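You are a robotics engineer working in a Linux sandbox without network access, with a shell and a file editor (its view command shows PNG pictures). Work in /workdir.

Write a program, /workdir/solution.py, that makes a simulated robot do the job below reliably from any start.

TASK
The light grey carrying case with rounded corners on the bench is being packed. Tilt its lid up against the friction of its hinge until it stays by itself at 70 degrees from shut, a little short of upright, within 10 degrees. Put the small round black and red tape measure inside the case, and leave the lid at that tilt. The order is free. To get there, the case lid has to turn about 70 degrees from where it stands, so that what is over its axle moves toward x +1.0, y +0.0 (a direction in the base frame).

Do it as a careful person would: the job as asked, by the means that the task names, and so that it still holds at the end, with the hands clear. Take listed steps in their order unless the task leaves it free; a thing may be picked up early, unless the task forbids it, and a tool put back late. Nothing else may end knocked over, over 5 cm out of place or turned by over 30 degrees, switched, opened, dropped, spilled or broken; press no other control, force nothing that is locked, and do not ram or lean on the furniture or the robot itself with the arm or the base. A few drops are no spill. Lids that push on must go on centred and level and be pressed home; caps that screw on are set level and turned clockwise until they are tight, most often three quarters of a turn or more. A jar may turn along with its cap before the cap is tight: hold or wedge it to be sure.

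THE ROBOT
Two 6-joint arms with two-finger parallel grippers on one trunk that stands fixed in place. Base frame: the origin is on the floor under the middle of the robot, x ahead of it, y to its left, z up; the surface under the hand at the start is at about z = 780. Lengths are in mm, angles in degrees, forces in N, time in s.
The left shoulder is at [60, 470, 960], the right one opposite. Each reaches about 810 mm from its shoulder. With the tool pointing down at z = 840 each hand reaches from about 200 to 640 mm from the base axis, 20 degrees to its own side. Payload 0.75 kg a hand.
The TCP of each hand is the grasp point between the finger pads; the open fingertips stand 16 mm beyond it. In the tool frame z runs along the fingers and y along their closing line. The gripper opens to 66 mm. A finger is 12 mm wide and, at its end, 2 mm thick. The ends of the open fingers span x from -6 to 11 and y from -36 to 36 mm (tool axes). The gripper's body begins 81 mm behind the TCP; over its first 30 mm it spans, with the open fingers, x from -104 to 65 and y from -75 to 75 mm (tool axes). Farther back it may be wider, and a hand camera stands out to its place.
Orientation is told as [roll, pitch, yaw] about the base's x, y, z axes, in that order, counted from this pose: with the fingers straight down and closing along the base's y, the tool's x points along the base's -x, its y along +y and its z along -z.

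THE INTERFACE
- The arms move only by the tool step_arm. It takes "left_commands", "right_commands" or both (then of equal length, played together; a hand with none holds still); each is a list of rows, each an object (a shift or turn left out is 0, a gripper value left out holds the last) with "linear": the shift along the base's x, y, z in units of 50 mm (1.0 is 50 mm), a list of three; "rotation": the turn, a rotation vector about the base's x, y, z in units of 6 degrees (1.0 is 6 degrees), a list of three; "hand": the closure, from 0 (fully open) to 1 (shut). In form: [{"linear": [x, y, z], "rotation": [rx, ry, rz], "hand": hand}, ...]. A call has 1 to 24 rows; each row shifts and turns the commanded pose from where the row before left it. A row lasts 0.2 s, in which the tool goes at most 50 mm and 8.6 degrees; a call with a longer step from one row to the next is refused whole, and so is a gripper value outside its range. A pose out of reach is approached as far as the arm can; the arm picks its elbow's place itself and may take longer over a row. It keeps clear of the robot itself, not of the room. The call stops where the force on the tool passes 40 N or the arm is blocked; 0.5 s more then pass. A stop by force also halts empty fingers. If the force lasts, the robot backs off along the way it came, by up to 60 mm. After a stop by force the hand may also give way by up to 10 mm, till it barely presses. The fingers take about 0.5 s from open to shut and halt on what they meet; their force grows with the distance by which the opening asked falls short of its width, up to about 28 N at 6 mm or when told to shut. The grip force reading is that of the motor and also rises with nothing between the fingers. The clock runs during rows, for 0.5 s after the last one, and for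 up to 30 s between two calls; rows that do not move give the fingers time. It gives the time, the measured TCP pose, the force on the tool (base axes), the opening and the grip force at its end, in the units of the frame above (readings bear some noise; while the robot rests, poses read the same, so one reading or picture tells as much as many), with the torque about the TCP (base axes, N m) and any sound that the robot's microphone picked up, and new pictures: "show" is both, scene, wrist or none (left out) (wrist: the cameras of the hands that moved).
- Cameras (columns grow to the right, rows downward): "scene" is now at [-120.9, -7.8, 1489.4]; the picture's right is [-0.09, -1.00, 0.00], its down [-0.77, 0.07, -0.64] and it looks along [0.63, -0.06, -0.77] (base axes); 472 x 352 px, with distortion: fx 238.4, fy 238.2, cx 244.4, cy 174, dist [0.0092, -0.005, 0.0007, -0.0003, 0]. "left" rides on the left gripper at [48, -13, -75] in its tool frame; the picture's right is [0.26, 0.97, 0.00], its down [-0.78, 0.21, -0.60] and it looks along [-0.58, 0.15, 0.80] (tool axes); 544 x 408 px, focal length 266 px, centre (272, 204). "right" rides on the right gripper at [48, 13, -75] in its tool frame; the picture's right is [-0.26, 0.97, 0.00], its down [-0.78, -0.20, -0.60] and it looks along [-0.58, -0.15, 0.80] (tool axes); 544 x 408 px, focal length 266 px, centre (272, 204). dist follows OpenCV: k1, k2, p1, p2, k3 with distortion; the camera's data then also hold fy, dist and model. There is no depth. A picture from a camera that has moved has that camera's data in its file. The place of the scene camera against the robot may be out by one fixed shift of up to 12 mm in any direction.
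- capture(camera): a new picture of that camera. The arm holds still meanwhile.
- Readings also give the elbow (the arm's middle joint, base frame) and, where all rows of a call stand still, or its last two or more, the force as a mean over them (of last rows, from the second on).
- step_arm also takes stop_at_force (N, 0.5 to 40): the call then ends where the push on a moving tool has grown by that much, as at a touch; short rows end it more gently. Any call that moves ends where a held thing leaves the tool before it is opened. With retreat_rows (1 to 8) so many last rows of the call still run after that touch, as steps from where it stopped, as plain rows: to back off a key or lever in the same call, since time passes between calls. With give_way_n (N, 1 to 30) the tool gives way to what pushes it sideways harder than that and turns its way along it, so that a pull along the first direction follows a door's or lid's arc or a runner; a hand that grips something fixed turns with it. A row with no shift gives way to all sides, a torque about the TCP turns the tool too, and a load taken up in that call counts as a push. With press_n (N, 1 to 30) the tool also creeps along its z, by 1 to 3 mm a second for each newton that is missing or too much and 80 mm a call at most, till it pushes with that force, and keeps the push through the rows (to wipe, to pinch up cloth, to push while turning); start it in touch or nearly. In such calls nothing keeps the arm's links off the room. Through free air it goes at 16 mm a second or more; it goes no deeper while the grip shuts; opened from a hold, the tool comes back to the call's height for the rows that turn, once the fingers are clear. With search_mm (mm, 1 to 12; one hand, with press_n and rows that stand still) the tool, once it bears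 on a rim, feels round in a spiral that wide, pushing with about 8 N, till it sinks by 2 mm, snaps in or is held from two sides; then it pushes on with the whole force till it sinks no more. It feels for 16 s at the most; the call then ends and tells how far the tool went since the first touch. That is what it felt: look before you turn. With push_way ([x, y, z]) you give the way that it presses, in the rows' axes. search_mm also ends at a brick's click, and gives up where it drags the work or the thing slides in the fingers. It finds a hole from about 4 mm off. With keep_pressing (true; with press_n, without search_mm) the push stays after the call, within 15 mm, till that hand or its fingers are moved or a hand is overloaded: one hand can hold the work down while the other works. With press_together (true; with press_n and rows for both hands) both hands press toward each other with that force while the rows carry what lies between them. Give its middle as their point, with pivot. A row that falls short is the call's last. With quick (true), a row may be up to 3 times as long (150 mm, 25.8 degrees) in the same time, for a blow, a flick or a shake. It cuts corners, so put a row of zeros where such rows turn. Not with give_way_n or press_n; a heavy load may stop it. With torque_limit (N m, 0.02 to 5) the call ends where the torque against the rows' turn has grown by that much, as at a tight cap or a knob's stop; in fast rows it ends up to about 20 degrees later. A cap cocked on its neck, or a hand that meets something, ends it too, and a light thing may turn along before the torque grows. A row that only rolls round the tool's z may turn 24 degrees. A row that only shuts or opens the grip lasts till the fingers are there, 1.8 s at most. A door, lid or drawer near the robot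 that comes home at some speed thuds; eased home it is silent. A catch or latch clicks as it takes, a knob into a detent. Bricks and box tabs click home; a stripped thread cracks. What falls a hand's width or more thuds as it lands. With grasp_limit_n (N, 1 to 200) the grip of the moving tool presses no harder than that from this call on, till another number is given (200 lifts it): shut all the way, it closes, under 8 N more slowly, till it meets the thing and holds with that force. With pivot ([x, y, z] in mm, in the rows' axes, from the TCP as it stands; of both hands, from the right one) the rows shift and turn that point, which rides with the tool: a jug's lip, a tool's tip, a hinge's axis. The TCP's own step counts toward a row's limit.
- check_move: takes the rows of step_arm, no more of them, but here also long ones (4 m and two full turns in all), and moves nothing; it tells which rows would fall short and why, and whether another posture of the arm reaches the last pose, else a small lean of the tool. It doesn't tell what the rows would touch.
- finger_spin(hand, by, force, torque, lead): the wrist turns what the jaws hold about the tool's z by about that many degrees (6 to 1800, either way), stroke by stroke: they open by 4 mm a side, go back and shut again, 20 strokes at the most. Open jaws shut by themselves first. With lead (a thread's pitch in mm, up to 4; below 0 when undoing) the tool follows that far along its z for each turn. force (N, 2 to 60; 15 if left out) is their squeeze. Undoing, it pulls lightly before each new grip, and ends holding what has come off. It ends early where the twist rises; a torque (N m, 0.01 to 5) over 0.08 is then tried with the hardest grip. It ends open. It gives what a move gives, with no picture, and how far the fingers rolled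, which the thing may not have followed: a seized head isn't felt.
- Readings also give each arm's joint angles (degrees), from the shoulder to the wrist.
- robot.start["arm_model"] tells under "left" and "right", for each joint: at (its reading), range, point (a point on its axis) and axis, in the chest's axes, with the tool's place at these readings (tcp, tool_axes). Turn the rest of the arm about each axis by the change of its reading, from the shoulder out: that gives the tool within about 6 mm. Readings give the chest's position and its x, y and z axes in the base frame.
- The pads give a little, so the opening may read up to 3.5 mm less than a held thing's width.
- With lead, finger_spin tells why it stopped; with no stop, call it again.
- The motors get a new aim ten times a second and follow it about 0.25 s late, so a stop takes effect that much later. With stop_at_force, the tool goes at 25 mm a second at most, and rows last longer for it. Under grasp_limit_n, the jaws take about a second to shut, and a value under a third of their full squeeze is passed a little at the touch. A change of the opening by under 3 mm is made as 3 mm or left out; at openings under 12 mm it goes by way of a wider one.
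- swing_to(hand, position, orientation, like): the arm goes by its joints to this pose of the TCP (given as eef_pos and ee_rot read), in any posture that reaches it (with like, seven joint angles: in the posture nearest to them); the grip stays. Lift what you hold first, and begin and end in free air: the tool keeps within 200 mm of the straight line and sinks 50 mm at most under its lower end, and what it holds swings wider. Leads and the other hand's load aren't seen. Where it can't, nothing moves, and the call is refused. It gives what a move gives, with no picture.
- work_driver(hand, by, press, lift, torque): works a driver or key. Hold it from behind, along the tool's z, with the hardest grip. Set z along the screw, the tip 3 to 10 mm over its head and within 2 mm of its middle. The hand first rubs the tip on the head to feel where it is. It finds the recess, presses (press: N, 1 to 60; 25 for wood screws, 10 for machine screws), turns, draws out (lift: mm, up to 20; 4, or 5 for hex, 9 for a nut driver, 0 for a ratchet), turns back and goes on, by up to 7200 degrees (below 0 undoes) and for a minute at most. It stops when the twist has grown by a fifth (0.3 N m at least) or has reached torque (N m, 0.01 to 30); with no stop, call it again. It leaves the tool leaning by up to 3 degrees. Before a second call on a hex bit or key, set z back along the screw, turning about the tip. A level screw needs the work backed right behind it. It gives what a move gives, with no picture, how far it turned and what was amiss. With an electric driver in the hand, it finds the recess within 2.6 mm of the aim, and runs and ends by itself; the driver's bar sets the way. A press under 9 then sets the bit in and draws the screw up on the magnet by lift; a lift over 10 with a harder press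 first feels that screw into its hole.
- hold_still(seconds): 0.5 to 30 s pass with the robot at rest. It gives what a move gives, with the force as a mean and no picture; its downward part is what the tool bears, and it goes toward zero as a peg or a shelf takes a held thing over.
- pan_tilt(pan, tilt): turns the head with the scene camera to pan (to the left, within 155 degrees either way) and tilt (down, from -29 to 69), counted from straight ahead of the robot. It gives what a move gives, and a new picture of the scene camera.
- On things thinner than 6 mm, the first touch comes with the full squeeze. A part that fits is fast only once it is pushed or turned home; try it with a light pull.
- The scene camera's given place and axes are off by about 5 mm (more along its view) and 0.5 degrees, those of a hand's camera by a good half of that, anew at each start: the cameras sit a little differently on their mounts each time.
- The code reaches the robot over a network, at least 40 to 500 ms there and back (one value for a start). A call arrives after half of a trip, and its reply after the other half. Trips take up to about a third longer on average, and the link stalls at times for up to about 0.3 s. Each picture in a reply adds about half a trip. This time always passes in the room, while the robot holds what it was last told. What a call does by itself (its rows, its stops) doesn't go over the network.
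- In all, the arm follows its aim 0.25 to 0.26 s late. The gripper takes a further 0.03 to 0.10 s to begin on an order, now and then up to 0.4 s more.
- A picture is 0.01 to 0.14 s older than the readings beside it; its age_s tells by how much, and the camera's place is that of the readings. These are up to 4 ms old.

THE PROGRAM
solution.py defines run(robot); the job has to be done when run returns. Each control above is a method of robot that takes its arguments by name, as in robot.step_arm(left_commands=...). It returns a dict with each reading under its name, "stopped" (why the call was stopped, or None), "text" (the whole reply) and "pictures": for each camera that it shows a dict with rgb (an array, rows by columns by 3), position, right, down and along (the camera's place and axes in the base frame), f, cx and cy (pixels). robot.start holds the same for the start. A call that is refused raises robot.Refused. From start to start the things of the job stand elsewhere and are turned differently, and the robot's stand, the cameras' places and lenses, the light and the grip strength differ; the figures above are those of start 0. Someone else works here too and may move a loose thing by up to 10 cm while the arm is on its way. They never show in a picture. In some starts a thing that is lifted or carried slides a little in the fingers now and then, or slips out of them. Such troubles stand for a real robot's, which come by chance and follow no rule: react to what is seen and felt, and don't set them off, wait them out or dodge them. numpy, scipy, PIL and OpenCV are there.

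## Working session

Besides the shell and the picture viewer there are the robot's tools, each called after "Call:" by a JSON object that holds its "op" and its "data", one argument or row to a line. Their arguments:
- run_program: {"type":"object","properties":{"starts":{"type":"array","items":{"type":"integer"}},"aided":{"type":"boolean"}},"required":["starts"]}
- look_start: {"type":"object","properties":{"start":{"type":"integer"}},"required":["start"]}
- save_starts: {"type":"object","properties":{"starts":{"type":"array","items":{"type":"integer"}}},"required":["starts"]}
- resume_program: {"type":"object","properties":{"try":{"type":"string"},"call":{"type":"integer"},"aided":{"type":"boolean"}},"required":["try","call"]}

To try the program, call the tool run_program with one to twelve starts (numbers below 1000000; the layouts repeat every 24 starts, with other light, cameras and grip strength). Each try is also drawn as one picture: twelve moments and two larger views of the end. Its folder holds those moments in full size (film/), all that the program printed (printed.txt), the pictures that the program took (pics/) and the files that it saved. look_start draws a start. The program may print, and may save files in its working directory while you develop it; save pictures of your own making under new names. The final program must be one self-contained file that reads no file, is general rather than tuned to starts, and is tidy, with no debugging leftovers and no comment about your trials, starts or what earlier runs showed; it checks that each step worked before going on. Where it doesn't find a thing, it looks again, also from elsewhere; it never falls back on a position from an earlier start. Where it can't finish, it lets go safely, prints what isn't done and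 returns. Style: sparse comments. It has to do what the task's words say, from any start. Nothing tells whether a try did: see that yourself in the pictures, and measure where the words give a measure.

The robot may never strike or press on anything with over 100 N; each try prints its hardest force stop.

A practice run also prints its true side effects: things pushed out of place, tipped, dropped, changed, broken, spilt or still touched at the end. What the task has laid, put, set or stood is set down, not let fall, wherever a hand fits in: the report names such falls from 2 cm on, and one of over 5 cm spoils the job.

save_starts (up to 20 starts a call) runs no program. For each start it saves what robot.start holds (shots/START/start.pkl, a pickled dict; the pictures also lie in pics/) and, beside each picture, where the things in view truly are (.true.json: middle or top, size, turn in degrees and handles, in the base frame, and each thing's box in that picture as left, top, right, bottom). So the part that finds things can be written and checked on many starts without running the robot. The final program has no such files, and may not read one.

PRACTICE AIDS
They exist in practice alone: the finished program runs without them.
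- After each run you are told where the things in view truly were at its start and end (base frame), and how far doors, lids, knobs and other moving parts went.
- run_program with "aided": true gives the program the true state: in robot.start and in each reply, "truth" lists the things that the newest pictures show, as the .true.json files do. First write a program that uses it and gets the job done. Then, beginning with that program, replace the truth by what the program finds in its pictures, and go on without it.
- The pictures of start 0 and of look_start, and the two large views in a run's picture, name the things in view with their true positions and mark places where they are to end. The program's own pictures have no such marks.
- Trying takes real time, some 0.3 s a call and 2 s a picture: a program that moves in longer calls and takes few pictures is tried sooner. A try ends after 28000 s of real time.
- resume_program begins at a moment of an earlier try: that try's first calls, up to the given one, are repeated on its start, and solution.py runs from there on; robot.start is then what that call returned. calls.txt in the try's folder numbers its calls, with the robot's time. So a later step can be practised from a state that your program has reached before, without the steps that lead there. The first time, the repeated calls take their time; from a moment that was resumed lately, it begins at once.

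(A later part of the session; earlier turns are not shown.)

```bash
cd /workdir && cat src/a_core.py src/b_tape.py src/c_arm.py
```

```text
"""Tilts the case lid up to 70 degrees and puts the tape measure into the case."""
import cv2
import numpy as np
from scipy.spatial import cKDTree
from scipy.spatial.transform import Rotation

BENCH = 780.0


class Trouble(Exception):
    """A step that could not be done."""


# ---------------------------------------------------------------- poses (4 x 4, mm and degrees)

def pose(at=(0, 0, 0), turn=(0, 0, 0)):
    T = np.eye(4)
    T[:3, :3] = Rotation.from_rotvec(turn, degrees=True).as_matrix()
    T[:3, 3] = at
    return T


def tool_pose(at, rpy):
    T = pose(at)
    T[:3, :3] = Rotation.from_euler("xyz", rpy, degrees=True).as_matrix() @ np.diag([-1.0, 1, -1])
    return T


def shifted(T, by):
    return pose(by) @ T


def apply(T, X):
    return np.asarray(X, float) @ T[:3, :3].T + T[:3, 3]


def turn_between(A, B):
    return Rotation.from_matrix(B[:3, :3] @ A[:3, :3].T).as_rotvec(degrees=True)


def blend(A, B, t):
    T = pose(turn=t * turn_between(A, B)) @ A
    T[:3, 3] = (1 - t) * A[:3, 3] + t * B[:3, 3]
    return T


def yaw_of(T):
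    return np.degrees(np.arctan2(T[1, 0], T[0, 0]))


def wrap(angle, period=360.0):
    return (angle + period / 2) % period - period / 2


def unit(v):
    return v / np.maximum(np.linalg.norm(v, axis=-1, keepdims=True), 1e-9)


inv = np.linalg.inv
norm = np.linalg.norm


# ---------------------------------------------------------------- pictures and edge fitting

class View:
    """A picture with its camera; `frame` is the camera's pose."""

    def __init__(self, pic, frame=None):
        self.rgb = np.asarray(pic["rgb"])
        self.f = np.array([pic["f"], pic.get("fy", pic["f"])])
        self.centre = np.array([pic["cx"], pic["cy"]]) - 0.5
        self.dist = np.asarray(pic.get("dist", np.zeros(5)), float)
        if frame is None:
            frame = pose(pic["position"])
            axes = np.array([pic["right"], pic["down"], pic["along"]], float).T
            frame[:3, :3] = Rotation.from_matrix(axes).as_matrix()
        self.frame = frame
        self.log = cv2.GaussianBlur(np.log(self.rgb.astype(np.float32) + 10), (0, 0), 0.7)
        self.blind = np.zeros(self.rgb.shape[:2], np.uint8)
        self.maps = {}

    @property
    def eye(self):
        return self.frame[:3, 3]

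    def project(self, X):
        c = (np.asarray(X, float) - self.eye) @ self.frame[:3, :3]
        depth = np.maximum(c[..., 2], 1.0)
        x, y = c[..., 0] / depth, c[..., 1] / depth
        k1, k2, p1, p2, k3 = self.dist
        r = np.minimum(x * x + y * y, 3.0)
        x, y = x * k + 2 * p1 * x * y + p2 * (r + 2 * x * x), y * k + p1 * (r + 2 * y * y) + 2 * p2 * x * y
        return np.stack([x, y], -1) * self.f + self.centre + 1e4 * (c[..., 2:] < 1)

    def frames(self, uv, margin=3):
        h, w = self.blind.shape
        return (uv[..., 0] >= margin) & (uv[..., 0] < w - margin) & (uv[..., 1] >= margin) & (uv[..., 1] < h - margin)

    def pixels(self, uv):
        h, w = self.blind.shape
        return np.clip(uv[..., 1] + 0.5, 0, h - 1).astype(int), np.clip(uv[..., 0] + 0.5, 0, w - 1).astype(int)

    def sees(self, uv):
        return self.frames(uv) & (self.blind[self.pixels(uv)] == 0)

    def sample(self, uv):
        count = uv.size // 2
        grid = np.resize(uv.astype(np.float32), (count // 1024 + 1, 1024, 2))
        values = cv2.remap(self.log, grid, None, cv2.INTER_LINEAR, borderMode=cv2.BORDER_REPLICATE)
        return values.reshape(-1, 3)[:count].reshape(uv.shape[:-1] + (3,))

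    def contrast(self, uv, normal, kind, gap=0.8):
        """Strength of an edge of the given kind (see Edges) at these pixels."""
        before, after = self.sample(uv - gap * normal), self.sample(uv + gap * normal)
        step = after - before
        grey = step.mean(-1)
        colour = norm(step - grey[..., None], axis=-1)
        strength = np.where(kind == ANY, np.abs(grey), np.maximum(grey * kind, 0)) + 0.5 * colour
        if (kind == LINE).any():
            sides = np.minimum(self.sample(uv - 2 * gap * normal), self.sample(uv + 2 * gap * normal))
            strength = np.where(kind == LINE, np.maximum((sides - self.sample(uv)).mean(-1), 0), strength)
        return strength

    def near_edge(self, reach):
        """How clear an edge lies within reach of each pixel (0 to 255), for 16 ways of its normal and 8 taken either way."""
        if not self.maps:
            gx, gy = (cv2.Sobel(self.log, -1, dx, 1 - dx, scale=0.2) for dx in (1, 0))
            maps = np.zeros((3, 8) + self.blind.shape, np.float32)
            for k, angle in enumerate(np.radians(22.5 * np.arange(8), dtype=np.float32)):
                across, along = np.cos(angle) * gx + np.sin(angle) * gy, np.cos(angle) * gy - np.sin(angle) * gx
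                grey = across.mean(-1)
                either = np.abs(grey) + 0.3 * norm(across - grey[..., None], axis=-1)
                maps[:, k] = np.maximum(np.array([grey, -grey, either]) - 1.5 * np.abs(along.mean(-1)) - 0.02, 0)
            self.maps[0] = (255 * maps / (maps + 0.05) * (self.blind == 0)).astype(np.uint8).reshape(24, *self.blind.shape)
        if reach not in self.maps:
            spot = np.ones((2 * reach - 1,) * 2, np.uint8)
            self.maps[reach] = np.array([cv2.blur(cv2.dilate(m, spot), (2 * reach + 1,) * 2) for m in self.maps[0]])
        return self.maps[reach]


# Kinds of edge: either way, brighter or darker on the outer side, a thin dark line.
ANY, BRIGHTER, DARKER, LINE = 0, 1, -1, 2


class Edges:
    """Points on a thing's edges with their tangents, outer sides and kinds."""

    def __init__(self, parts):
        """parts: (points, tangents, outward, kind) each."""
        self.points, self.tangents, self.outward = (
            np.concatenate([np.broadcast_to(p[k], np.shape(p[0])) for p in parts]).astype(float) for k in range(3))
        self.kind = np.concatenate([np.full(len(p[0]), p[3]) for p in parts])
        self.part = np.concatenate([np.full(len(p[0]), i) for i, p in enumerate(parts)])

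    def seen_in(self, view, place):
        uv = view.project(place(self.points))
        along = unit(view.project(place(self.points + 0.2 * self.tangents)) - uv)
        normal = along[:, ::-1] * [1, -1]
        out = view.project(place(self.points + 0.2 * self.outward)) - uv
        return uv, np.where((normal * out).sum(-1, keepdims=True) < 0, -normal, normal)


def segment(a, b, n, outward, kind):
    a, b = np.array(a, float), np.array(b, float)
    return np.linspace(a, b, n), unit(b - a), np.array(outward, float), kind


class Fit:
    def __init__(self, x, edges, seen, matched, uv):
        self.x, self.part, self.seen, self.matched, self.uv = x, edges.part, seen, matched, uv

    def share(self, *parts):
        """Share of the visible points of these parts (all by default) that lie on an edge."""
        chosen = self.seen & (np.isin(self.part, parts) if parts else True)
        return self.matched[chosen].sum() / max(chosen.sum(), 4)


def fit_edges(view, edges_at, place_at, x, pull, reaches, floor=0.05):
    """Moves the parameters x till the edges lie on those in the picture.

    edges_at(x) gives the visible Edges, place_at(x) the function that takes them to the view's frame.
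    The matrix `pull` draws x toward zero.
    """
    for reach in reaches:
        edges = edges_at(x)
        uv, normal = edges.seen_in(view, place_at(x))
        offsets = np.linspace(-reach, reach, 31)
        probes = uv[:, None] + offsets[:, None] * normal[:, None]
        strength = view.contrast(probes, normal[:, None], edges.kind[:, None])
        peaks = np.zeros_like(strength)
        middle = strength[:, 1:-1]
        peaks[:, 1:-1] = middle * (middle >= strength[:, 2:]) * (middle >= strength[:, :-2]) * (middle > floor)
        best = (np.sqrt(peaks) * np.exp(-0.5 * (offsets / reach) ** 2) * view.sees(probes)).argmax(1)
        seen = view.sees(uv)
        found = seen & (best > 0)
        target = probes[np.arange(len(uv)), best]

        def misses(at):
            return ((view.project(place_at(at)(edges.points)) - target) * normal).sum(-1)

        J = np.stack([(misses(x + d) - misses(x)) / 0.01 for d in 0.01 * np.eye(len(x))], -1)
        for _ in range(4):
            miss = misses(x)
            weight = found / (1 + (miss / max(0.3 * reach, 0.5)) ** 2) ** 2
            H = J.T @ (weight[:, None] * J) + pull
            x = x - np.linalg.solve(H, J.T @ (weight * miss) + pull @ x)
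    return Fit(x, edges, seen, found & (np.abs(misses(x)) < 0.9), view.project(place_at(x)(edges.points)))


def grid_of(*axes):
    return np.stack(np.meshgrid(*axes, indexing="ij"), -1).reshape(-1, len(axes))


def edge_scores(view, edges, T, shifts, gap):
    """How well the edges match the picture at the pose T moved by each of the shifts."""
    normal = edges.seen_in(view, lambda X: apply(T, X))[1]
    uv = view.project(apply(T, edges.points) + shifts[:, None])
    return (np.sqrt(np.minimum(view.contrast(uv, normal, edges.kind, gap), 0.6)) * view.sees(uv)).mean(1)


def best_apart(points, scores, apart, count):
    """Indices of the best scores whose points lie apart from each other."""
    scores, chosen = np.array(scores, float), []
    while len(chosen) < count and np.isfinite(scores).any():
        chosen.append(scores.argmax())
        scores[norm(points - points[chosen[-1]], axis=1) < apart] = -np.inf
    return chosen


def search(view, edges, T, anchor, prior):
    """Shifts and turns (about the anchor) of the pose T that lay the edges on the picture's, best first."""
    uv, normal = edges.seen_in(view, lambda X: apply(T, X))
    chosen = np.flatnonzero(view.frames(uv, -25))
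    if len(chosen) < 6:
        return np.zeros((1, 6))
    chosen = chosen[::len(chosen) // 180 + 1]
    kind, way = edges.kind[chosen], np.rint(np.degrees(np.arctan2(*normal[chosen].T[::-1])) / 22.5).astype(int)
    layer = np.where(np.abs(kind) == 1, (way + 8 * (kind == DARKER)) % 16, 16 + way % 8)
    middle = apply(T, anchor)
    arms = apply(T, edges.points[chosen]) - middle

    def places(x):
        turns = Rotation.from_rotvec(x[:, 3:], degrees=True).as_matrix()
        return view.project(arms @ turns.transpose(0, 2, 1) + (middle + x[:, :3])[:, None])

    J = ((places(0.01 * np.eye(6)) - places(np.zeros((1, 6)))) / 0.01 * normal[chosen]).sum(-1) / np.sqrt(len(chosen))
    rng = np.random.default_rng(0)
    count = int(np.clip(30 * np.sqrt(np.linalg.det(np.eye(6) + prior @ J @ J.T / 4)), 600, 24000))
    x = rng.normal(size=(count, 1, 6)) @ np.linalg.cholesky(prior).T
    for reach, keep in ((5, count // 120), (4, count // 200), (3, count // 400), (2, count // 800), (2, 0), (1, 0), (1, 0)):
        uv = places(x.reshape(-1, 6))
        score = np.where(view.sees(uv), view.near_edge(reach)[(layer, *view.pixels(uv))], 75).mean(1).reshape(x.shape[:2])
        score -= 0.5 * (x @ inv(prior) * x).sum(-1)
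        best = x[np.arange(len(x)), score.argmax(1)][np.argsort(-score.max(1))[:keep + 12]]
        jitter = np.linalg.cholesky(inv(J @ J.T * 12 / reach ** 2 + 6 * inv(prior)))
        x = best[:, None] + rng.normal(size=(len(best), 36, 6)) @ jitter.T
        x[:, 0] = best
    return best[best_apart(best @ J, -np.arange(len(best)), 2.0, 3)]


def refine(view, edges_from, guess, anchor, shift, aim=0.0, turn=0.0, trust=1.0):
    """A thing's pose near the guess, and the fit. edges_from(eye) gives its Edges.

    shift and turn tell how far off the thing may be, aim how far the camera may be turned from its reading.
    """
    def frame(x):
        middle = apply(guess, anchor)
        return pose(middle + x[:3], x[3:]) @ pose(-middle) @ guess

    def edges_at(x):
        return edges_from(apply(inv(frame(x)), view.eye))

    def place_at(x):
        T = frame(x)
        return lambda X: apply(T, X)

    swing = aim * np.c_[np.radians(np.cross(np.eye(3), apply(guess, anchor) - view.eye)), np.eye(3)]
    prior = swing.T @ swing + np.diag(np.r_[shift * np.ones(3), turn * np.ones(3)] ** 2 + 1e-3)
    fits = [fit_edges(view, edges_at, place_at, x, trust * inv(prior), (4, 3, 2.5, 2, 1.5, 1.5))
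            for x in search(view, edges_at(np.zeros(6)), guess, anchor, prior)]
    fit = max(fits, key=lambda f: f.matched.sum())
    return frame(fit.x), fit


# ---------------------------------------------------------------- the fingers, as the hand's camera sees them

JAW = 33.0
TIP = np.array([3.3, 0.0, 16.0])


def finger_edges():
    """Edges of both open fingers, in the tool frame."""
    parts = []
    for side in (-1, 1):
        for a, b, n, outward, kind in (
                ((6.0, 0.0, 15.9), (0.0, 0.0, 15.8), 5, (0, 0, 1), BRIGHTER),
                ((-2.15, 0.16, 13.7), (-18.8, 4.6, -32.9), 20, (-1, 0, 0), BRIGHTER),
                ((8.7, 3.95, 12.5), (15.6, 17.89, -20.95), 16, (1, 1, 1), BRIGHTER),
                ((0.76, 2.25, -4.5), (-14.2, 6.14, -47.5), 12, (-1, 0, 0), ANY)):
            a, b = ((np.array(p) + [0, JAW, 0]) * [1, side, 1] for p in (a, b))
            parts.append(segment(a, b, n, np.array(outward) * [1, side, 1], kind))
    return Edges(parts)


def finger_mask(view, tool, width):
    """Pixels that the fingers hide or border on."""
    outline = np.array([[8, 0, 16], [-1.5, 0, 16], [8, 2.7, 16], [-1.5, 2.7, 16], [-26, 6.5, -53], [-26, 32, -53],
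                        [21, 5.5, -41], [21, 27, -41], [24, 8, -58], [24, 33, -58], [-24, 8, -62]])
    mask = np.zeros(view.rgb.shape[:2], np.uint8)
    for side in (-1, 1):
        uv = view.project(apply(tool, (outline + [0, width / 2, 0]) * [1, side, 1]))
        cv2.fillConvexPoly(mask, cv2.convexHull(np.clip(uv, -4000, 4000).astype(np.int32)), 1)
    return cv2.dilate(mask, np.ones((7, 7), np.uint8))


def calibrate_camera(pic, mount):
    """The camera's pose on the hand, found from the open fingers in its picture, or None."""
    view, edges = View(pic, mount), finger_edges()
    grid = np.arange(-9, 9.1, 1.2)
    shifts = np.stack(np.meshgrid(grid, grid, grid), -1).reshape(-1, 3)
    normal = edges.seen_in(view, lambda X: X)[1]
    uv = view.project(edges.points + shifts[:, None])
    start = shifts[np.sqrt(view.contrast(uv, normal, edges.kind, 2.0)).mean(1).argmax()]
    fit = fit_edges(view, lambda x: edges, lambda x: lambda X: apply(pose(x[:3], x[3:]), X), np.r_[start, 0, 0, 0],
                    np.diag([0.016] * 3 + [2] * 3), (5, 3, 2, 1.5))
    return inv(pose(fit.x[:3], fit.x[3:])) @ mount if fit.share() > 0.7 else None


# ---------------------------------------------------------------- the tape measure

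TAPE_HALF, TAPE_WALL, TAPE_TOP, TAPE_RED = 34.5, 25.6, 30.8, 14.8
CLIP, CLIP_TURN = np.array([20.0, 7.0, 32.4]), 20.0
RED = np.array([1, -0.5, -0.5])


def tape_ring(half, z, n=64):
    """Points, tangents and outward normals of the rounded square outline."""
    def at(t):
        c, s = np.cos(t), np.sin(t)
        r = half * (np.abs(c) ** 2.57 + np.abs(s) ** 2.57) ** (-1 / 2.57)
        return np.stack([r * c, r * s, np.full(n, z)], -1)
    t = np.linspace(0, 2 * np.pi, n, endpoint=False)
    tangent = unit(at(t + 0.01) - at(t - 0.01))
    return at(t), tangent, np.cross(tangent, [0, 0, 1])


def tape_edges(eye, upright):
    """Edges seen from `eye` (z up), with the black side and its clip up or else the red side."""
    wall, tangent, out = tape_ring(TAPE_HALF, TAPE_WALL)
    top = tape_ring(TAPE_HALF - 4.5, TAPE_TOP)[0]
    sight = unit(eye - wall)
    chamfer = (sight * unit(5 * out + [0, 0, 4.3])).sum(-1)
    side = (sight * out).sum(-1)
    outline = BRIGHTER if upright else ANY
    groups = [(wall, (chamfer > 0.1) & (side < -0.02), outline), (top, chamfer < 0, outline),
              (wall, side > 0.25, ANY), (top, chamfer > 0.25, ANY)]
    if not upright:
        groups.append((tape_ring(TAPE_HALF, TAPE_TOP - TAPE_RED)[0], side > 0.25, ANY))
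    parts = [(ring[m], tangent[m], out[m], kind) for ring, m, kind in groups]
    turn = pose(turn=(0, 0, CLIP_TURN))
    for s in (-1, 1) if upright else ():
        for a, b, n, outward in (((-0.85, s, 1), (0.85, s, 1), 12, (0, s, 0)), ((s, -0.6, 1), (s, 0.6, 1), 5, (s, 0, 0))):
            parts.append(segment(apply(turn, CLIP * a), apply(turn, CLIP * b), n, apply(turn, outward), DARKER))
    return Edges(parts)


def refine_tape(view, guess, upright, shift, aim=1.0, turn=(1, 1, 6)):
    return refine(view, lambda eye: tape_edges(eye, upright), guess, (0, 0, TAPE_TOP), shift, aim, np.array(turn))


def two_coloured(view, tape, upright):
    """Share of the near wall's lower half that is red under a black top, or the other way round."""
    wall, _, out = tape_ring(TAPE_HALF, 0.5 * TAPE_RED)
    near = (unit(apply(inv(tape), view.eye) - wall) * out).sum(1) > 0.15
    low, top = (view.project(apply(tape, X)) for X in (wall[near], tape_ring(24, TAPE_TOP)[0]))
    low, top = view.sample(low[view.sees(low)]) @ RED, view.sample(top) @ RED
    redder = low - np.median(top) if upright else np.quantile(top, 0.15) - low
    return (redder > 0.2).sum() / max(len(redder), 6)


def find_tape(view, middle, radius):
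    """The tape measure's pose (None if unseen) within `radius` of a point of the surface under it, and if it is upright."""
    side = np.arange(-radius - 45, radius + 46, 3.0)
    cells = (grid_of(side, side, [0]) + middle).reshape(len(side), len(side), 3)
    uv = view.project(cells + [0, 0, TAPE_TOP - 2])
    colours = np.where(view.sees(uv)[..., None], view.sample(uv), np.nan)
    cells, nudges = cells[15:-15, 15:-15].reshape(-1, 3), grid_of(np.arange(-8, 9, 2.0), np.arange(-8, 9, 2.0), [0])
    found = []
    for upright, shade, least in ((True, colours[..., 1], 0.08), (False, -colours @ RED, 0.2)):
        score = np.zeros_like(shade)
        for angle in np.radians(np.arange(0, 360, 15)):
            inner, outer = (np.roll(shade, np.rint([r * np.cos(angle), r * np.sin(angle)]).astype(int), (0, 1)) for r in (9, 14))
            score += np.nan_to_num(np.clip(outer - inner, -0.3, 0.35) + 0.25 * np.clip(shade - inner, 0, 0.8)) / 24
        score = score[15:-15, 15:-15].ravel()
        for k in best_apart(cells, np.where(score > least, score, -np.inf), 30, 6):
            turns = [pose(cells[k], (0, 0, yaw)) for yaw in range(0, 180, 6)]
            scores = np.array([edge_scores(view, tape_edges(apply(inv(T), view.eye), upright), T, nudges, 1.5) for T in turns])
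            for n in best_apart(nudges, scores.max(0), 9, 3):
                tape, fit = refine_tape(view, shifted(turns[scores[:, n].argmax()], nudges[n]), upright, 3, 0.5)
                colour = two_coloured(view, tape, upright)
                if fit.seen.mean() > 0.6 and fit.share() > 0.55 and colour > 0.3:
                    found.append((fit.share() + 0.3 * colour, tape, upright))
    return max(found, key=lambda f: f[0])[1:] if found else (None, None)

# ---------------------------------------------------------------- the arms

JOINTS = [0, 1, 3, 4, 5, 6]
PLAY = np.array([0.18, 1.0, 0.4, 0.15, 0.25, 0.15])  # how far friction lets each joint trail its command, degrees
WRIST = np.array([0, 0, -199.7])
EASY, LONGEST = 574.0, 594.0  # from the shoulder to the wrist


class Strain(Trouble):
    """A stop by force with the arm nearly straight, where the joints' friction alone can read that high."""


def again_on_strain(move):
    def guarded(*args, **options):
        try:
            move(*args, **options)
        except Strain:
            move(*args, **options)
    return guarded


class Arm:
    """One arm: its kinematics, its commanded pose and its camera."""

    def __init__(self, robot, side):
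        self.robot, self.side, self.reply = robot, side, robot.start
        model = robot.start["arm_model"][side]
        chest = pose(robot.start["chest position"])
        chest[:3, :3] = np.array(robot.start["chest axes"]).T
        self.axes = unit(np.array(model["axis"])[JOINTS]) @ chest[:3, :3].T
        self.pivots = apply(chest, np.array(model["point"])[JOINTS])
        self.zero = np.array(model["at"])[JOINTS]
        self.limits = np.array(model["range"])[JOINTS]
        self.home = pose(model["tcp"])
        self.home[:3, :3] = Rotation.from_matrix(np.array(model["tool_axes"]).T).as_matrix()
        self.home = chest @ self.home
        self.skew, self.shift = np.zeros(6), np.zeros(3)
        self.command, self.way_out = self.read, []
        self.closure = 1 - self.width / (2 * JAW)
        self.slack = np.c_[np.zeros(6), PLAY]
        self.doubt = np.array([np.diag([0.5, 0.15]) ** 2] * 6)
        self.mount = inv(self.read) @ View(robot.start["pictures"][side]).frame

    @property
    def read(self):
        return tool_pose(self.reply[self.side + "_eef_pos"], self.reply[self.side + "_ee_rot"])

    @property
    def pose(self):
        """The tool's pose with the wrist's known errors taken out."""
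        return shifted(self.chain(self.solve(self.read)[0] + self.skew)[0], self.shift)

    @property
    def joints(self):
        return np.array(self.reply[self.side + "_joint angles"])[JOINTS]

    @property
    def width(self):
        return self.reply[self.side + "_width"]

    def chain(self, q):
        """The tool's pose and every joint's axis and pivot at the angles q."""
        T, axes, pivots = np.eye(4), [], []
        for axis, pivot, angle in zip(self.axes, self.pivots, q - self.zero):
            axes.append(T[:3, :3] @ axis)
            pivots.append(apply(T, pivot))
            turn = pose(turn=axis * angle)
            turn[:3, 3] = pivot - turn[:3, :3] @ pivot
            T = T @ turn
        return T @ self.home, np.array(axes), np.array(pivots)

    def solve(self, goal, q=None):
        """Joint angles near q for this pose, and how far (mm) they fall short of it."""
        q = self.joints if q is None else np.array(q, float)
        for _ in range(40):
            T, axes, pivots = self.chain(q)
            error = np.r_[goal[:3, 3] - T[:3, 3], 3 * turn_between(T, goal)]
            if norm(error) < 0.02:
                break
            J = np.r_[np.radians(np.cross(axes, T[:3, 3] - pivots)).T, 3 * axes.T]
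            step = np.linalg.solve(J.T @ J + 0.003 * np.eye(6), J.T @ error)
            q = np.clip(q + step * min(1, 20 / np.abs(step).max()), *self.limits.T)
        return q, norm(error)

    def joints_for(self, goal, q):
        q, short = self.solve(shifted(goal, -self.shift), q + self.skew)
        return q - self.skew, short

    def correct(self, turn):
        """Takes in that the hand is truly turned by this much more, as an error of the wrist's joints."""
        before, axes = self.pose, self.chain(self.joints + self.skew)[1][3:]
        self.skew[3:] += np.linalg.solve(axes @ axes.T + 0.01 * np.eye(3), axes @ turn)
        self.shift += before[:3, 3] - self.pose[:3, 3]
        return self.pose @ inv(before)

    def stretch(self, goal, shifts=0.0):
        """Distance from the shoulder to the wrist at this pose."""
        return norm(apply(goal, WRIST) + shifts - self.shift - self.pivots[1], axis=-1)

    def reaches(self, *goals):
        q = self.joints
        for goal in goals:
            q, short = self.joints_for(goal, q)
            if short > 1 or self.stretch(goal) > LONGEST:
                return False
        return True

    def play(self, rows):
        for first in range(0, len(rows), 24):
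            batch = rows[first:first + 24]
            self.reply = self.robot.step_arm(**{self.side + "_commands": batch})
            why = self.reply["stopped"] or ("out of reach" if "out of reach" in self.reply["text"] else "")
            if why:
                self.command = self.read
                kind = Strain if "force" in why and self.stretch(self.pose) > EASY - 15 else Trouble
                raise kind(f"the {self.side} arm: {why}")
            for row in batch:
                at = self.command[:3, 3] + 50 * np.array(row["linear"])
                self.command = pose(turn=6 * np.array(row["rotation"])) @ self.command
                self.command[:3, 3] = at

    def row(self, shift=(0, 0, 0), turn=(0, 0, 0)):
        return {"linear": [float(v) / 50 for v in shift], "rotation": [float(v) / 6 for v in turn],
                "hand": float(np.clip(self.closure, 0, 1))}

    def follow(self, poses, speed):
        """Commands straight moves through the poses; speed in mm a row."""
        rows, last = [], self.command
        for goal in poses:
            shift, turn = goal[:3, 3] - last[:3, 3], turn_between(last, goal)
            n = int(np.ceil(max(norm(shift) / speed, norm(turn) / min(7.0, speed), 1)))
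            rows += [self.row(shift / n, turn / n)] * n
            last = goal
        self.play(rows + [self.row()])

    def aim(self, q, last):
        """The command that brings the joints from `last` to q against their friction."""
        sag, play = self.slack.T
        return self.chain(q - sag + play * np.clip((q - last) / 0.1, -1, 1))[0]

    def learn(self, before, way):
        """Updates each joint's sag and play from how far it trails after a free move."""
        q = self.solve(self.read)[0]
        trail = q - self.solve(self.command)[0]
        for j in range(6):
            self.doubt[j] += np.diag([0.003 + 0.0005 * norm(q - before) ** 2, 0.0003])
            if abs(way[j]) > 0.1 and (q[j] - before[j]) * np.sign(way[j]) > 0.1:
                h = np.array([1, -np.sign(way[j])])
                gain = self.doubt[j] @ h / (h @ self.doubt[j] @ h + 0.01)
                self.slack[j] += gain * np.clip(trail[j] - h @ self.slack[j], -1.5, 1.5)
                self.doubt[j] -= np.outer(gain, h @ self.doubt[j])

    @again_on_strain
    def go(self, goal, speed=30.0, within=None, tries=4, free=True):
        """Moves straight to the goal, then corrects till the reading is `within` so many mm of it."""
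        for _ in range(tries if within else 1):
            start, before = self.pose, self.solve(self.read)[0]
            n = int(np.ceil(max(norm(goal[:3, 3] - start[:3, 3]) / speed, norm(turn_between(start, goal)) / 6, 1)))
            q, commands = before, []
            for k in range(1, n + 1):
                last, q = q, self.joints_for(blend(start, goal, k / n), q)[0]
                commands.append(self.aim(q, last))
            self.follow(commands, np.clip(1.5 * speed, 12.0, 45.0))
            if free:
                self.learn(before, q - last)
            if within and norm(self.pose[:3, 3] - goal[:3, 3]) < within:
                break

    @again_on_strain
    def ease_back(self, by, press=0.0):
        """Draws the fingertips back with the wrist alone, which moves more finely than the arm. press: mm down a step."""
        start = inv(self.pose)
        for _ in range(5):
            to_go = by - (apply(start @ self.pose, TIP) - TIP)[0]
            if to_go < 0.5:
                break
            turn = np.degrees(min(to_go, 6) / norm(TIP - WRIST))
            self.follow([shifted(self.command @ pose(WRIST, (0, turn, 0)) @ pose(-WRIST), (0, 0, -press))], 3)

    @again_on_strain
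    def sink(self, by):
        self.follow([shifted(self.command, (0, 0, -by))], 3)

    def leave(self):
        """Goes out through the poses in way_out, trying each twice at most."""
        for goal in self.way_out:
            for speed in (15, 8):
                try:
                    self.go(goal, speed)
                    break
                except Trouble as trouble:
                    print("On the way out:", trouble)
        self.way_out = []

    @again_on_strain
    def grip(self, closure):
        self.closure = closure
        self.play([self.row()] * 4)

    def calibrate(self, pic):
        mount = calibrate_camera(pic, self.mount)
        if mount is not None:
            self.mount = mount
        return mount is not None

    def look(self):
        view = View(self.robot.capture(camera=self.side)["pictures"][self.side], self.pose @ self.mount)
        view.blind = finger_mask(view, self.pose, self.width)
        return view
```

```bash
cd /workdir && cat src/b_case.py src/d_plan.py; cat dev/x9.py; ls dev; ls runs | tail -20
```

```text
# ---------------------------------------------------------------- the case (its origin is under its middle, x to the hinge)

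CASE_HALF, RIM = np.array([110.3, 159.0]), 88.0
WALL, FLOOR = 8.3, 6.0
HINGE = np.array([112.5, 0, RIM + 0.7])


def rounded(half, radius, z):
    """A rounded rectangle at the height z."""
    t = np.radians(np.add.outer([0, 90, 180, 270], np.linspace(0, 90, 5))).ravel()
    corners = np.repeat([[1, 1], [-1, 1], [-1, -1], [1, -1]], 5, 0) * (np.array(half) - radius)
    return np.c_[corners + radius * np.c_[np.cos(t), np.sin(t)], np.full(20, z)]


def shell(*levels):
    """The case's outline, set in by so much at each height."""
    return np.concatenate([rounded(CASE_HALF - inset, 32.5 - 0.6 * inset, z) for inset, z in levels])


def on_front(y, z, half, radius, *xs):
    return np.concatenate([rounded(half, radius, x)[:, [2, 0, 1]] + [0, y, z] for x in xs])


BODY, BODY_BAND = shell((4.8, 75.3), (14.6, 3.2)), shell((0, 75.3), (0, RIM))
LID, LID_BAND = shell((6, 98.4), (10.3, 120), (20.5, 123.9)), shell((0, RIM), (0, 98.4))
LIP = on_front(0, 94.7, (30.4, 2), 1.9, -110.3, -116.2)
LATCH = on_front(105.9, 67, (23.6, 18.5), 4.4, -103.7, -124.4)
BADGE = on_front(-30.2, 26.8, (25, 11.5), 0.1, -102.1)
STICKER = rounded((8.7, 14.3), 0.1, 123.9) + [-20.2, -30.5, 0]


def lid_frame(angle):
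    return pose(HINGE) @ pose(turn=(0, angle, 0)) @ pose(-HINGE)


def case_edges(eye, angle=0.0):
    """The edges seen from `eye` with the lid at this angle."""
    turn, up = lid_frame(angle), np.array([0, 0, 1.0])
    ways = np.array([unit([0, 0, RIM] - eye), -up, turn[:3, 2]])
    parts = []

    def flat(X, body):
        """The points as the eye sees them when it faces that body."""
        ahead = ways[(unit(body - eye) @ ways.T).min(0).argmax()]
        across = unit(np.cross(ahead, [0.01, 1, 0.02]))
        return (X - eye) @ np.c_[across, np.cross(ahead, across)] / np.maximum((X - eye) @ ahead, 1)[:, None]

    def hull(X):
        return X[cv2.convexHull(flat(X, X).astype(np.float32), returnPoints=False)[:, 0]]

    def add(corners, kind, hidden_by, up=None):
        """A closed line; with `up`, a line round the case of which only the near side shows."""
        sides = np.roll(corners, -1, 0) - corners
        ends = np.cumsum(norm(sides, axis=1))
        along = np.arange(0.01, ends[-1], 1.0)
        k = np.searchsorted(ends, along)
        tangents = unit(sides[k])
        points = corners[k] + sides[k] - (ends[k] - along)[:, None] * tangents
        swept = np.cumsum(norm(np.cross(tangents, unit(points - eye)), axis=1) / norm(points - eye, axis=1))
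        k = np.searchsorted(swept, np.arange(0, swept[-1], min(0.016, swept[-1] / 20)))
        points, tangents = points[k], tangents[k]
        if up is None:
            outward, keep = unit(np.cross(tangents, points - eye)), np.ones(len(k), bool)
            outward *= np.sign((outward * (points - corners.mean(0))).sum(1, keepdims=True))
        else:
            outward = np.tile(up, (len(k), 1))
            keep = (np.cross(tangents, up) * unit(eye - points)).sum(1) > 0.25
        for cover in hidden_by:
            rim = flat(hull(cover), cover)
            inward = unit(np.roll(rim, -1, 0) - rim)[:, ::-1] * [-1, 1]
            keep &= (((flat(points, cover)[:, None] - rim) * inward).sum(-1) < -0.0002).any(1)
        parts.append((points[keep], tangents[keep], outward[keep], kind))

    lid, lid_band = apply(turn, LID), apply(turn, LID_BAND)
    add(hull(LATCH), BRIGHTER, [] if eye[0] < -130 else [BODY_BAND, BODY])
    add(hull(BODY), ANY, [BODY_BAND, LATCH])
    add(hull(lid), ANY, [lid_band, BODY_BAND])
    add(hull(BODY_BAND), ANY, [BODY, LATCH] + ([lid, lid_band] if angle == 0 else []))
    add(hull(lid_band), ANY, [BODY_BAND, lid, LATCH])
    add(shell((0, 75.3)), BRIGHTER, [LATCH], up)
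    if eye[0] < -150:
        add(hull(BADGE), BRIGHTER, [BODY_BAND])
    if angle == 0:
        add(shell((0, RIM)), LINE, [LATCH, LIP], up)
        add(shell((0, 98.4)), BRIGHTER, [LATCH, LIP], up)
        add(hull(LIP), ANY, [LATCH] if eye[0] < -130 else [LID_BAND])
        if eye[2] > 170:
            add(hull(STICKER), DARKER, [])
    else:
        over = [lid_band] if apply(inv(turn), eye)[2] > RIM else []
        add(shell((WALL, RIM)), BRIGHTER, over)
        add(shell((0, RIM)), ANY, over, up)
        if over:
            add(apply(turn, shell((0, 98.4))), ANY, [], turn[:3, 2])
            add(apply(turn, shell((0, RIM))), BRIGHTER, [], turn[:3, 2])
        else:
            add(apply(turn, shell((WALL, RIM))), ANY, [])
            add(apply(turn, shell((0, RIM))), ANY, [])
    return Edges(parts)


def refine_case(view, guess, angle, shift, aim=0.0, turn=(0, 0, 1), trust=1.0):
    return refine(view, lambda eye: case_edges(eye, angle), guess, (0, 0, RIM), shift, aim, np.array(turn), trust)


def find_case(view, angle=0.0):
    """The case's pose anywhere on the bench ahead, and the fit."""
    places = grid_of(np.arange(380, 720, 7.0), np.arange(-380, 260, 7.0), [BENCH])
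    middle = places.mean(0)
    guesses, scores = [], []
    for yaw in range(-30, 31, 6):
        T = pose(middle, (0, 0, yaw))
        score = edge_scores(view, case_edges(apply(inv(T), view.eye), angle), T, places - middle, 1.8)
        for k in best_apart(places, score, 30, 3):
            guesses.append(pose(places[k], (0, 0, yaw)))
            scores.append(score[k])
    best = best_apart(np.array([T[:3, 3] for T in guesses]), scores, 10, 3)
    return max((refine_case(view, guesses[k], angle, 7, 0.5, (0, 0, 3)) for k in best), key=lambda found: found[1].matched.sum())


def lid_angle(view, case):
    """The lid's angle at which the edges match the picture best, and how well. Barely open, a lid falls shut."""
    eye, angles = apply(inv(case), view.eye), np.r_[0, np.arange(22.0, 108)]
    scores = [edge_scores(view, case_edges(eye, angle), case, np.zeros((1, 3)), 1.0)[0] for angle in angles]
    return angles[np.argmax(scores)], max(scores)


def outside_by(X):
    """How far these points lie outside the case's outline, seen from above."""
    over = np.abs(X[..., :2]) - CASE_HALF + 32.5
    return norm(np.maximum(over, 0), axis=-1) + np.minimum(over.max(-1), 0) - 32.5


def contents(views):
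    """Places on the floor where something stands. views: (view, the case's pose in it) each."""
    cells = grid_of(np.arange(-90, 91, 3.0), np.arange(-138, 139, 3.0), [0.0])
    cells = cells[outside_by(cells) < -22]
    column = cells[:, None] + np.array([[0, 0, FLOOR + z] for z in (3, 10, 17)])
    free, doubted = np.zeros((2, len(cells)), bool)
    for view, case in views:
        eye = apply(inv(case), view.eye)
        size = int(45 * view.f[0] / norm(eye)) | 1
        grey = view.log.mean(-1)
        dark = cv2.morphologyEx(grey, cv2.MORPH_BLACKHAT, cv2.getStructuringElement(cv2.MORPH_ELLIPSE, (size, size))) > 0.4
        dark = cv2.morphologyEx(dark.astype(np.uint8), cv2.MORPH_CLOSE, np.ones((size // 2 | 1,) * 2, np.uint8))
        uv = view.project(apply(case, column))
        at_rim = column + (eye - column) * ((RIM - column[..., 2:]) / (eye[2] - column[..., 2:]))
        seen = view.sees(uv) & (outside_by(at_rim) < -WALL - 2)
        hit = dark[view.pixels(uv)] > 0
        free |= (seen & ~hit).any(1)
        doubted |= (seen & hit).any(1)
    return cells[doubted & ~free], cells[~doubted & ~free]


# ---------------------------------------------------------------- room for the hand in and round the case

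FINGER = np.concatenate([np.linspace((-1.5, 36, 16), (-26, 65, -53), 6), np.linspace((8, 36, 16), (24, 66, -58), 6)])
PALM = np.array([(-26, 75, -81), (26, 75, -81), (36, 25, -80), (46, 25, -77), (56, 25, -79), (65, 30, -81),
                 (-65, 25, -81), (-104, 25, -81), (-104, 25, -150)])
PALM = np.concatenate([PALM, PALM * [1, -1, 1]])
HAND = np.concatenate([FINGER, FINGER * [1, -1, 1], PALM])
TAPE = np.concatenate([tape_ring(TAPE_HALF - 1.5, 0, 16)[0], tape_ring(TAPE_HALF, TAPE_WALL, 16)[0]])
CONTENTS_TOP = FLOOR + 36
BACK_OUT = 6.0


def gap(beside, above):
    return np.hypot(np.maximum(beside, 0), np.maximum(above, 0)) + np.minimum(np.maximum(beside, above), 0)


def room(X, angle):
    """Distance of these points (the case's frame) from the walls and the lid."""
    out, in_lid = outside_by(X), apply(inv(lid_frame(angle)), X)
    thickness = np.interp(X[..., 2], [FLOOR, RIM], [20, WALL + 1])
    return np.minimum(gap(np.maximum(out, -thickness - out), X[..., 2] - RIM),
                      gap(outside_by(in_lid), np.abs(in_lid[..., 2] - 106) - 18))


def room_at_latch(X):
    over = np.maximum(LATCH.min(0) - X, X - LATCH.max(0))
    return gap(norm(np.maximum(over[:, :2], 0), axis=1), X[:, 2] - RIM)


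def out_from_under(case, tape):
    """The shift that lets the tape measure rise clear of the case's rim and latch, which overhang its walls."""
    at = apply(inv(case), tape[:3, 3])
    away = unit(outside_by(at + np.eye(3)) - outside_by(at))
    return max(TAPE_HALF + 24 - outside_by(at), 0) * case[:3, :3] @ away


def hover_over(down, share=1.0):
    """The tool's pose (the case's frame) this share of the way from `down` to clear over the rim."""
    return shifted(down, share * np.array([-8, 0, RIM + 16])) @ pose(TIP, (0, -7 * share, 0)) @ pose(-TIP)


def set_on(spot, tool, held):
    """The tool's pose, turned like `tool`, that rests the held tape measure on this spot."""
    tape = apply(tool @ held, TAPE)
    return shifted(tool, spot - np.r_[tape.mean(0)[:2], tape[:, 2].min()])


def backed_out(tool, by=BACK_OUT):
    return shifted(tool, by * unit(tool[:3, 0] * [1, 1, 0]))


def best_place(arm, case, angle, taken, held, yaws=range(-90, 1, 15)):
    """The spot on the floor, the tool's pose (the case's frame) and its yaw with the most room to set the tape measure down."""
    spots = grid_of(np.arange(-54, 55, 3.0), np.arange(-102, 103, 3.0), [FLOOR])
    things = cKDTree(np.r_[taken[:, :2], [[999, 999]]])
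    spots = spots[things.query(spots[:, :2])[0] > TAPE_HALF + 4]
    best, best_score = None, -np.inf
    # No roll: jaws that lean sideways jam on it as it settles.
    for pitch, yaw in grid_of(np.arange(-24, 1, 2), yaws):
        tool = set_on(np.zeros(3), tool_pose((0, 0, 0), (0, pitch, yaw)), held)
        stretch = np.maximum(*(arm.stretch(case @ T, spots @ case[:3, :3].T) for T in (tool, hover_over(tool))))
        near = stretch < LONGEST
        if not near.any():
            continue
        X = spots[near, None] + np.r_[apply(tool @ held, TAPE), apply(tool, HAND), apply(backed_out(tool), HAND),
                                      apply(hover_over(tool), PALM)]
        low = X[0, :, 2] < CONTENTS_TOP + 10
        clear = np.minimum(room(X, angle).min(1), gap(things.query(X[:, low, :2])[0], X[:, low, 2] - CONTENTS_TOP).min(1))
        tilt = np.degrees(np.arccos(min(abs((tool @ held)[2, 2]), 1)))
        score = np.minimum(clear, 10 + 0.3 * (clear - 10)) - 0.3 * np.maximum(stretch[near] - EASY, 0) - 0.15 * tilt
        k = score.argmax()
        if clear[k] > 2 and score[k] > best_score:
            best, best_score = (spots[near][k], shifted(tool, spots[near][k]), yaw), score[k]
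    if best is None:
        raise Trouble("no free place in the case is within reach")
    return best



PLACES=[(-150,160,-28),(-158,40,-12)]
_put=Job.put_in
def _new_put(self):
    if PLACES:
        x,y,z=PLACES.pop(0)
        at=apply(self.case,(x,y,0)); at[2]=self.picked_from[2,3]+z
        self.picked_from=pose(at,(0,0,-5 if x<-140 else -85))
        note('side STAGE',at)
        self.put_back()
        return
    _put(self)
Job.put_in=_new_put
R.pkl
V.pkl
base.py
cam.py
case.pkl
crop.py
e1.py
e2.py
e3.py
e4.py
e5.py
e6.py
e7.py
final_v5.py
fing.pkl
fresh.py
g.py
kin.py
logwrap.py
m0.png
m1.png
mont.py
new.py
o1.txt
off.py
src_v1
src_v2
src_v3
src_v4
src_v5
summ.py
t1.py
t10.py
t11.py
t12.py
t13.py
t14.py
t15.py
t16.py
t17.py
t18.py
t19.py
t2.py
t20.py
t21.py
t22.py
t23.py
t24.py
t25.py
t26.py
t27.py
t28.py
t29.py
t3.py
t30.py
t31.py
t4.py
t40.py
t41.py
t42.py
t5.py
t6.py
t7.py
t8.py
t9.py
v.png
v2.png
w.sh
x1.py
x2.py
x3.py
x4.py
x5.py
x6.py
x7.py
x8.py
x9.py
xs.pkl
034_start11331
034_start12364
034_start2034
034_start3067
034_start4100
034_start5133
034_start6166
034_start7199
034_start8232
034_start9265
035_start4100
035_start53
035_start67
036_start0
036_start11
036_start2
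037_start11
037_start2
037_start7
038_start7
```

```bash
cd /workdir && python3 dev/g.py 038 | head -80; cat dev/g.py; cat dev/logwrap.py; cat dev/fresh.py
```

```text
038_start7 
  side 11.7 turn 255 yaw 55.11: e12/p0/w65.9 e12/p0/w65.9 e12/p-4/w65.1 
  >>> Trouble: the left arm: stopped in row 7 (left hand): the held thing left the tool; the commanded pose is now the measured one 
  >>> Trouble: the tape measure is not to be seen 
  >>> Trouble: the tape measure is not to be seen 
  side -1.1 turn 120 yaw 87.09: 
  >>> Trouble: the tape measure is not where it was 
  >>> Trouble: the tape measure is not to be seen 
  >>> Trouble: the tape measure is not to be seen 
  >>> Trouble: the tape measure is not to be seen 
  >>> Trouble: the tape measure is not to be seen 
  >>> Trouble: the tape measure is not to be seen 
  >>> Trouble: the tape measure is not to be seen 
  >>> Trouble: the tape measure is not to be seen 
  >>> Not done: the tape measure was not seen in the case.
import sys,re,glob
for d in sorted(glob.glob('/workdir/runs/'+sys.argv[1]+'*')):
    L=open(d+'/full.txt').read().split('\n')
    out=[];w=None
    for l in L:
        m=re.search(r'\] side \(np.float64\(([-\d.]+)[^,]*, (\d+)\) (\S+)',l)
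        if m: out.append('\n  side %.1f turn %s yaw %s:'%(float(m[1]),m[2],m[3]))
        m=re.search(r' t \S+ l .* w (\S+) (\S+) q',l)
        if m: w=m[1]
        m=re.search(r'tape \[.*tip \[\s*(\S+)\s+(\S+)\s+(\S+)\s*\] \[\s*(\S+)\s+(\S+)\s+(\S+)\s*\] (\S+)',l)
        if m and float(m[1])>-20: out.append('e%.0f/p%.0f/w%s'%(-float(m[1]),float(m[5]),w))
        m=re.search(r'down \[(.*)\]',l)
        if m: out.append('down '+m[1].split()[-1])
        m=re.search(r'stays (\S+).*sticks (\S+)',l)
        if m: out.append('st %s/%s'%(m[1],m[2]))
        if l.startswith('>>>') and 'Done' not in l: out.append('\n  '+l)
    print(d.split('/')[-1],' '.join(out))

# ---- development only
import pickle
np.set_printoptions(precision=1,suppress=True,linewidth=200)
LOG=[];TRUTH={};FULL=open('full.txt','w')
def note(*a):
    t=' '.join(str(round(float(x),2)) if isinstance(x,(float,np.floating)) else str(x) for x in a)
    print('[%d]'%(len(LOG)-1),t,file=FULL,flush=True)
_print=print
def print(*a,**k):
    _print(*a,**k)
    if 'file' not in k: _print('>>>',*a,file=FULL,flush=True)
class Logged:
    def __init__(s,r):
        s.old=pickle.load(open(REPLAY[0],'rb'))[:REPLAY[1]+1] if 'REPLAY' in globals() else []
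        s.r=r;s.start=s.old[0][1] if s.old else r.start;s.Refused=r.Refused;LOG.append(('start',s.start));s.upd(s.start)
    def upd(s,r):
        for t in r.get('truth') or []:
            if 'centre' not in t: continue
            o=TRUTH.get(t['name']);TRUTH[t['name']]=t
            if t['name'] in('tape measure','grey carrying case','case lid'):
                key=lambda t:(t.get('centre'),t.get('yaw'),t.get('tilt'),t.get('now'))
                if o is None or key(o)!=key(t): note('   TRUE',t['name'],*key(t))
    def __getattr__(s,n):
        def f(**k):
            if len(LOG)<len(s.old):
                (n0,k0),L=s.old[len(LOG)]
                if n0!=n or repr(k0)!=repr(k): note('DIVERGED',n0,n)
            else: L=getattr(s.r,n)(**k)
            LOG.append(((n,k),L))
            for side in('left','right'):
                if side+'_commands' in k or k.get('hand')==side:
                    note('    t',L.get('time'),side[0],L.get(side+'_eef_pos'),L.get(side+'_ee_rot'),'F',L.get(side+'_contact_force'),'w',L.get(side+'_width'),L.get(side+'_grip_force'),'q',[round(L[side+'_joint angles'][i]) for i in JOINTS],L['stopped'] or '',[l for l in L['text'].split('\n') if not l.startswith(('left_','right_','time','chest','head','left joints','right joints'))] or '')
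            s.upd(L)
            return L
        return f
_run=run
def run(robot):
    try: _run(Logged(robot))
    finally: pickle.dump(LOG,open('log.pkl','wb'))
import pickle as _p
_init=Job.__init__
def _new(self,robot):
    now=robot.r.start
    robot.start=_p.load(open('/workdir/runs/%s/log.pkl'%FRESH,'rb'))[0][1]
    _init(self,robot)
    for arm in (self.left,self.right):
        arm.reply=now;arm.command=arm.read;arm.closure=1-arm.width/(2*JAW)
Job.__init__=_new
```

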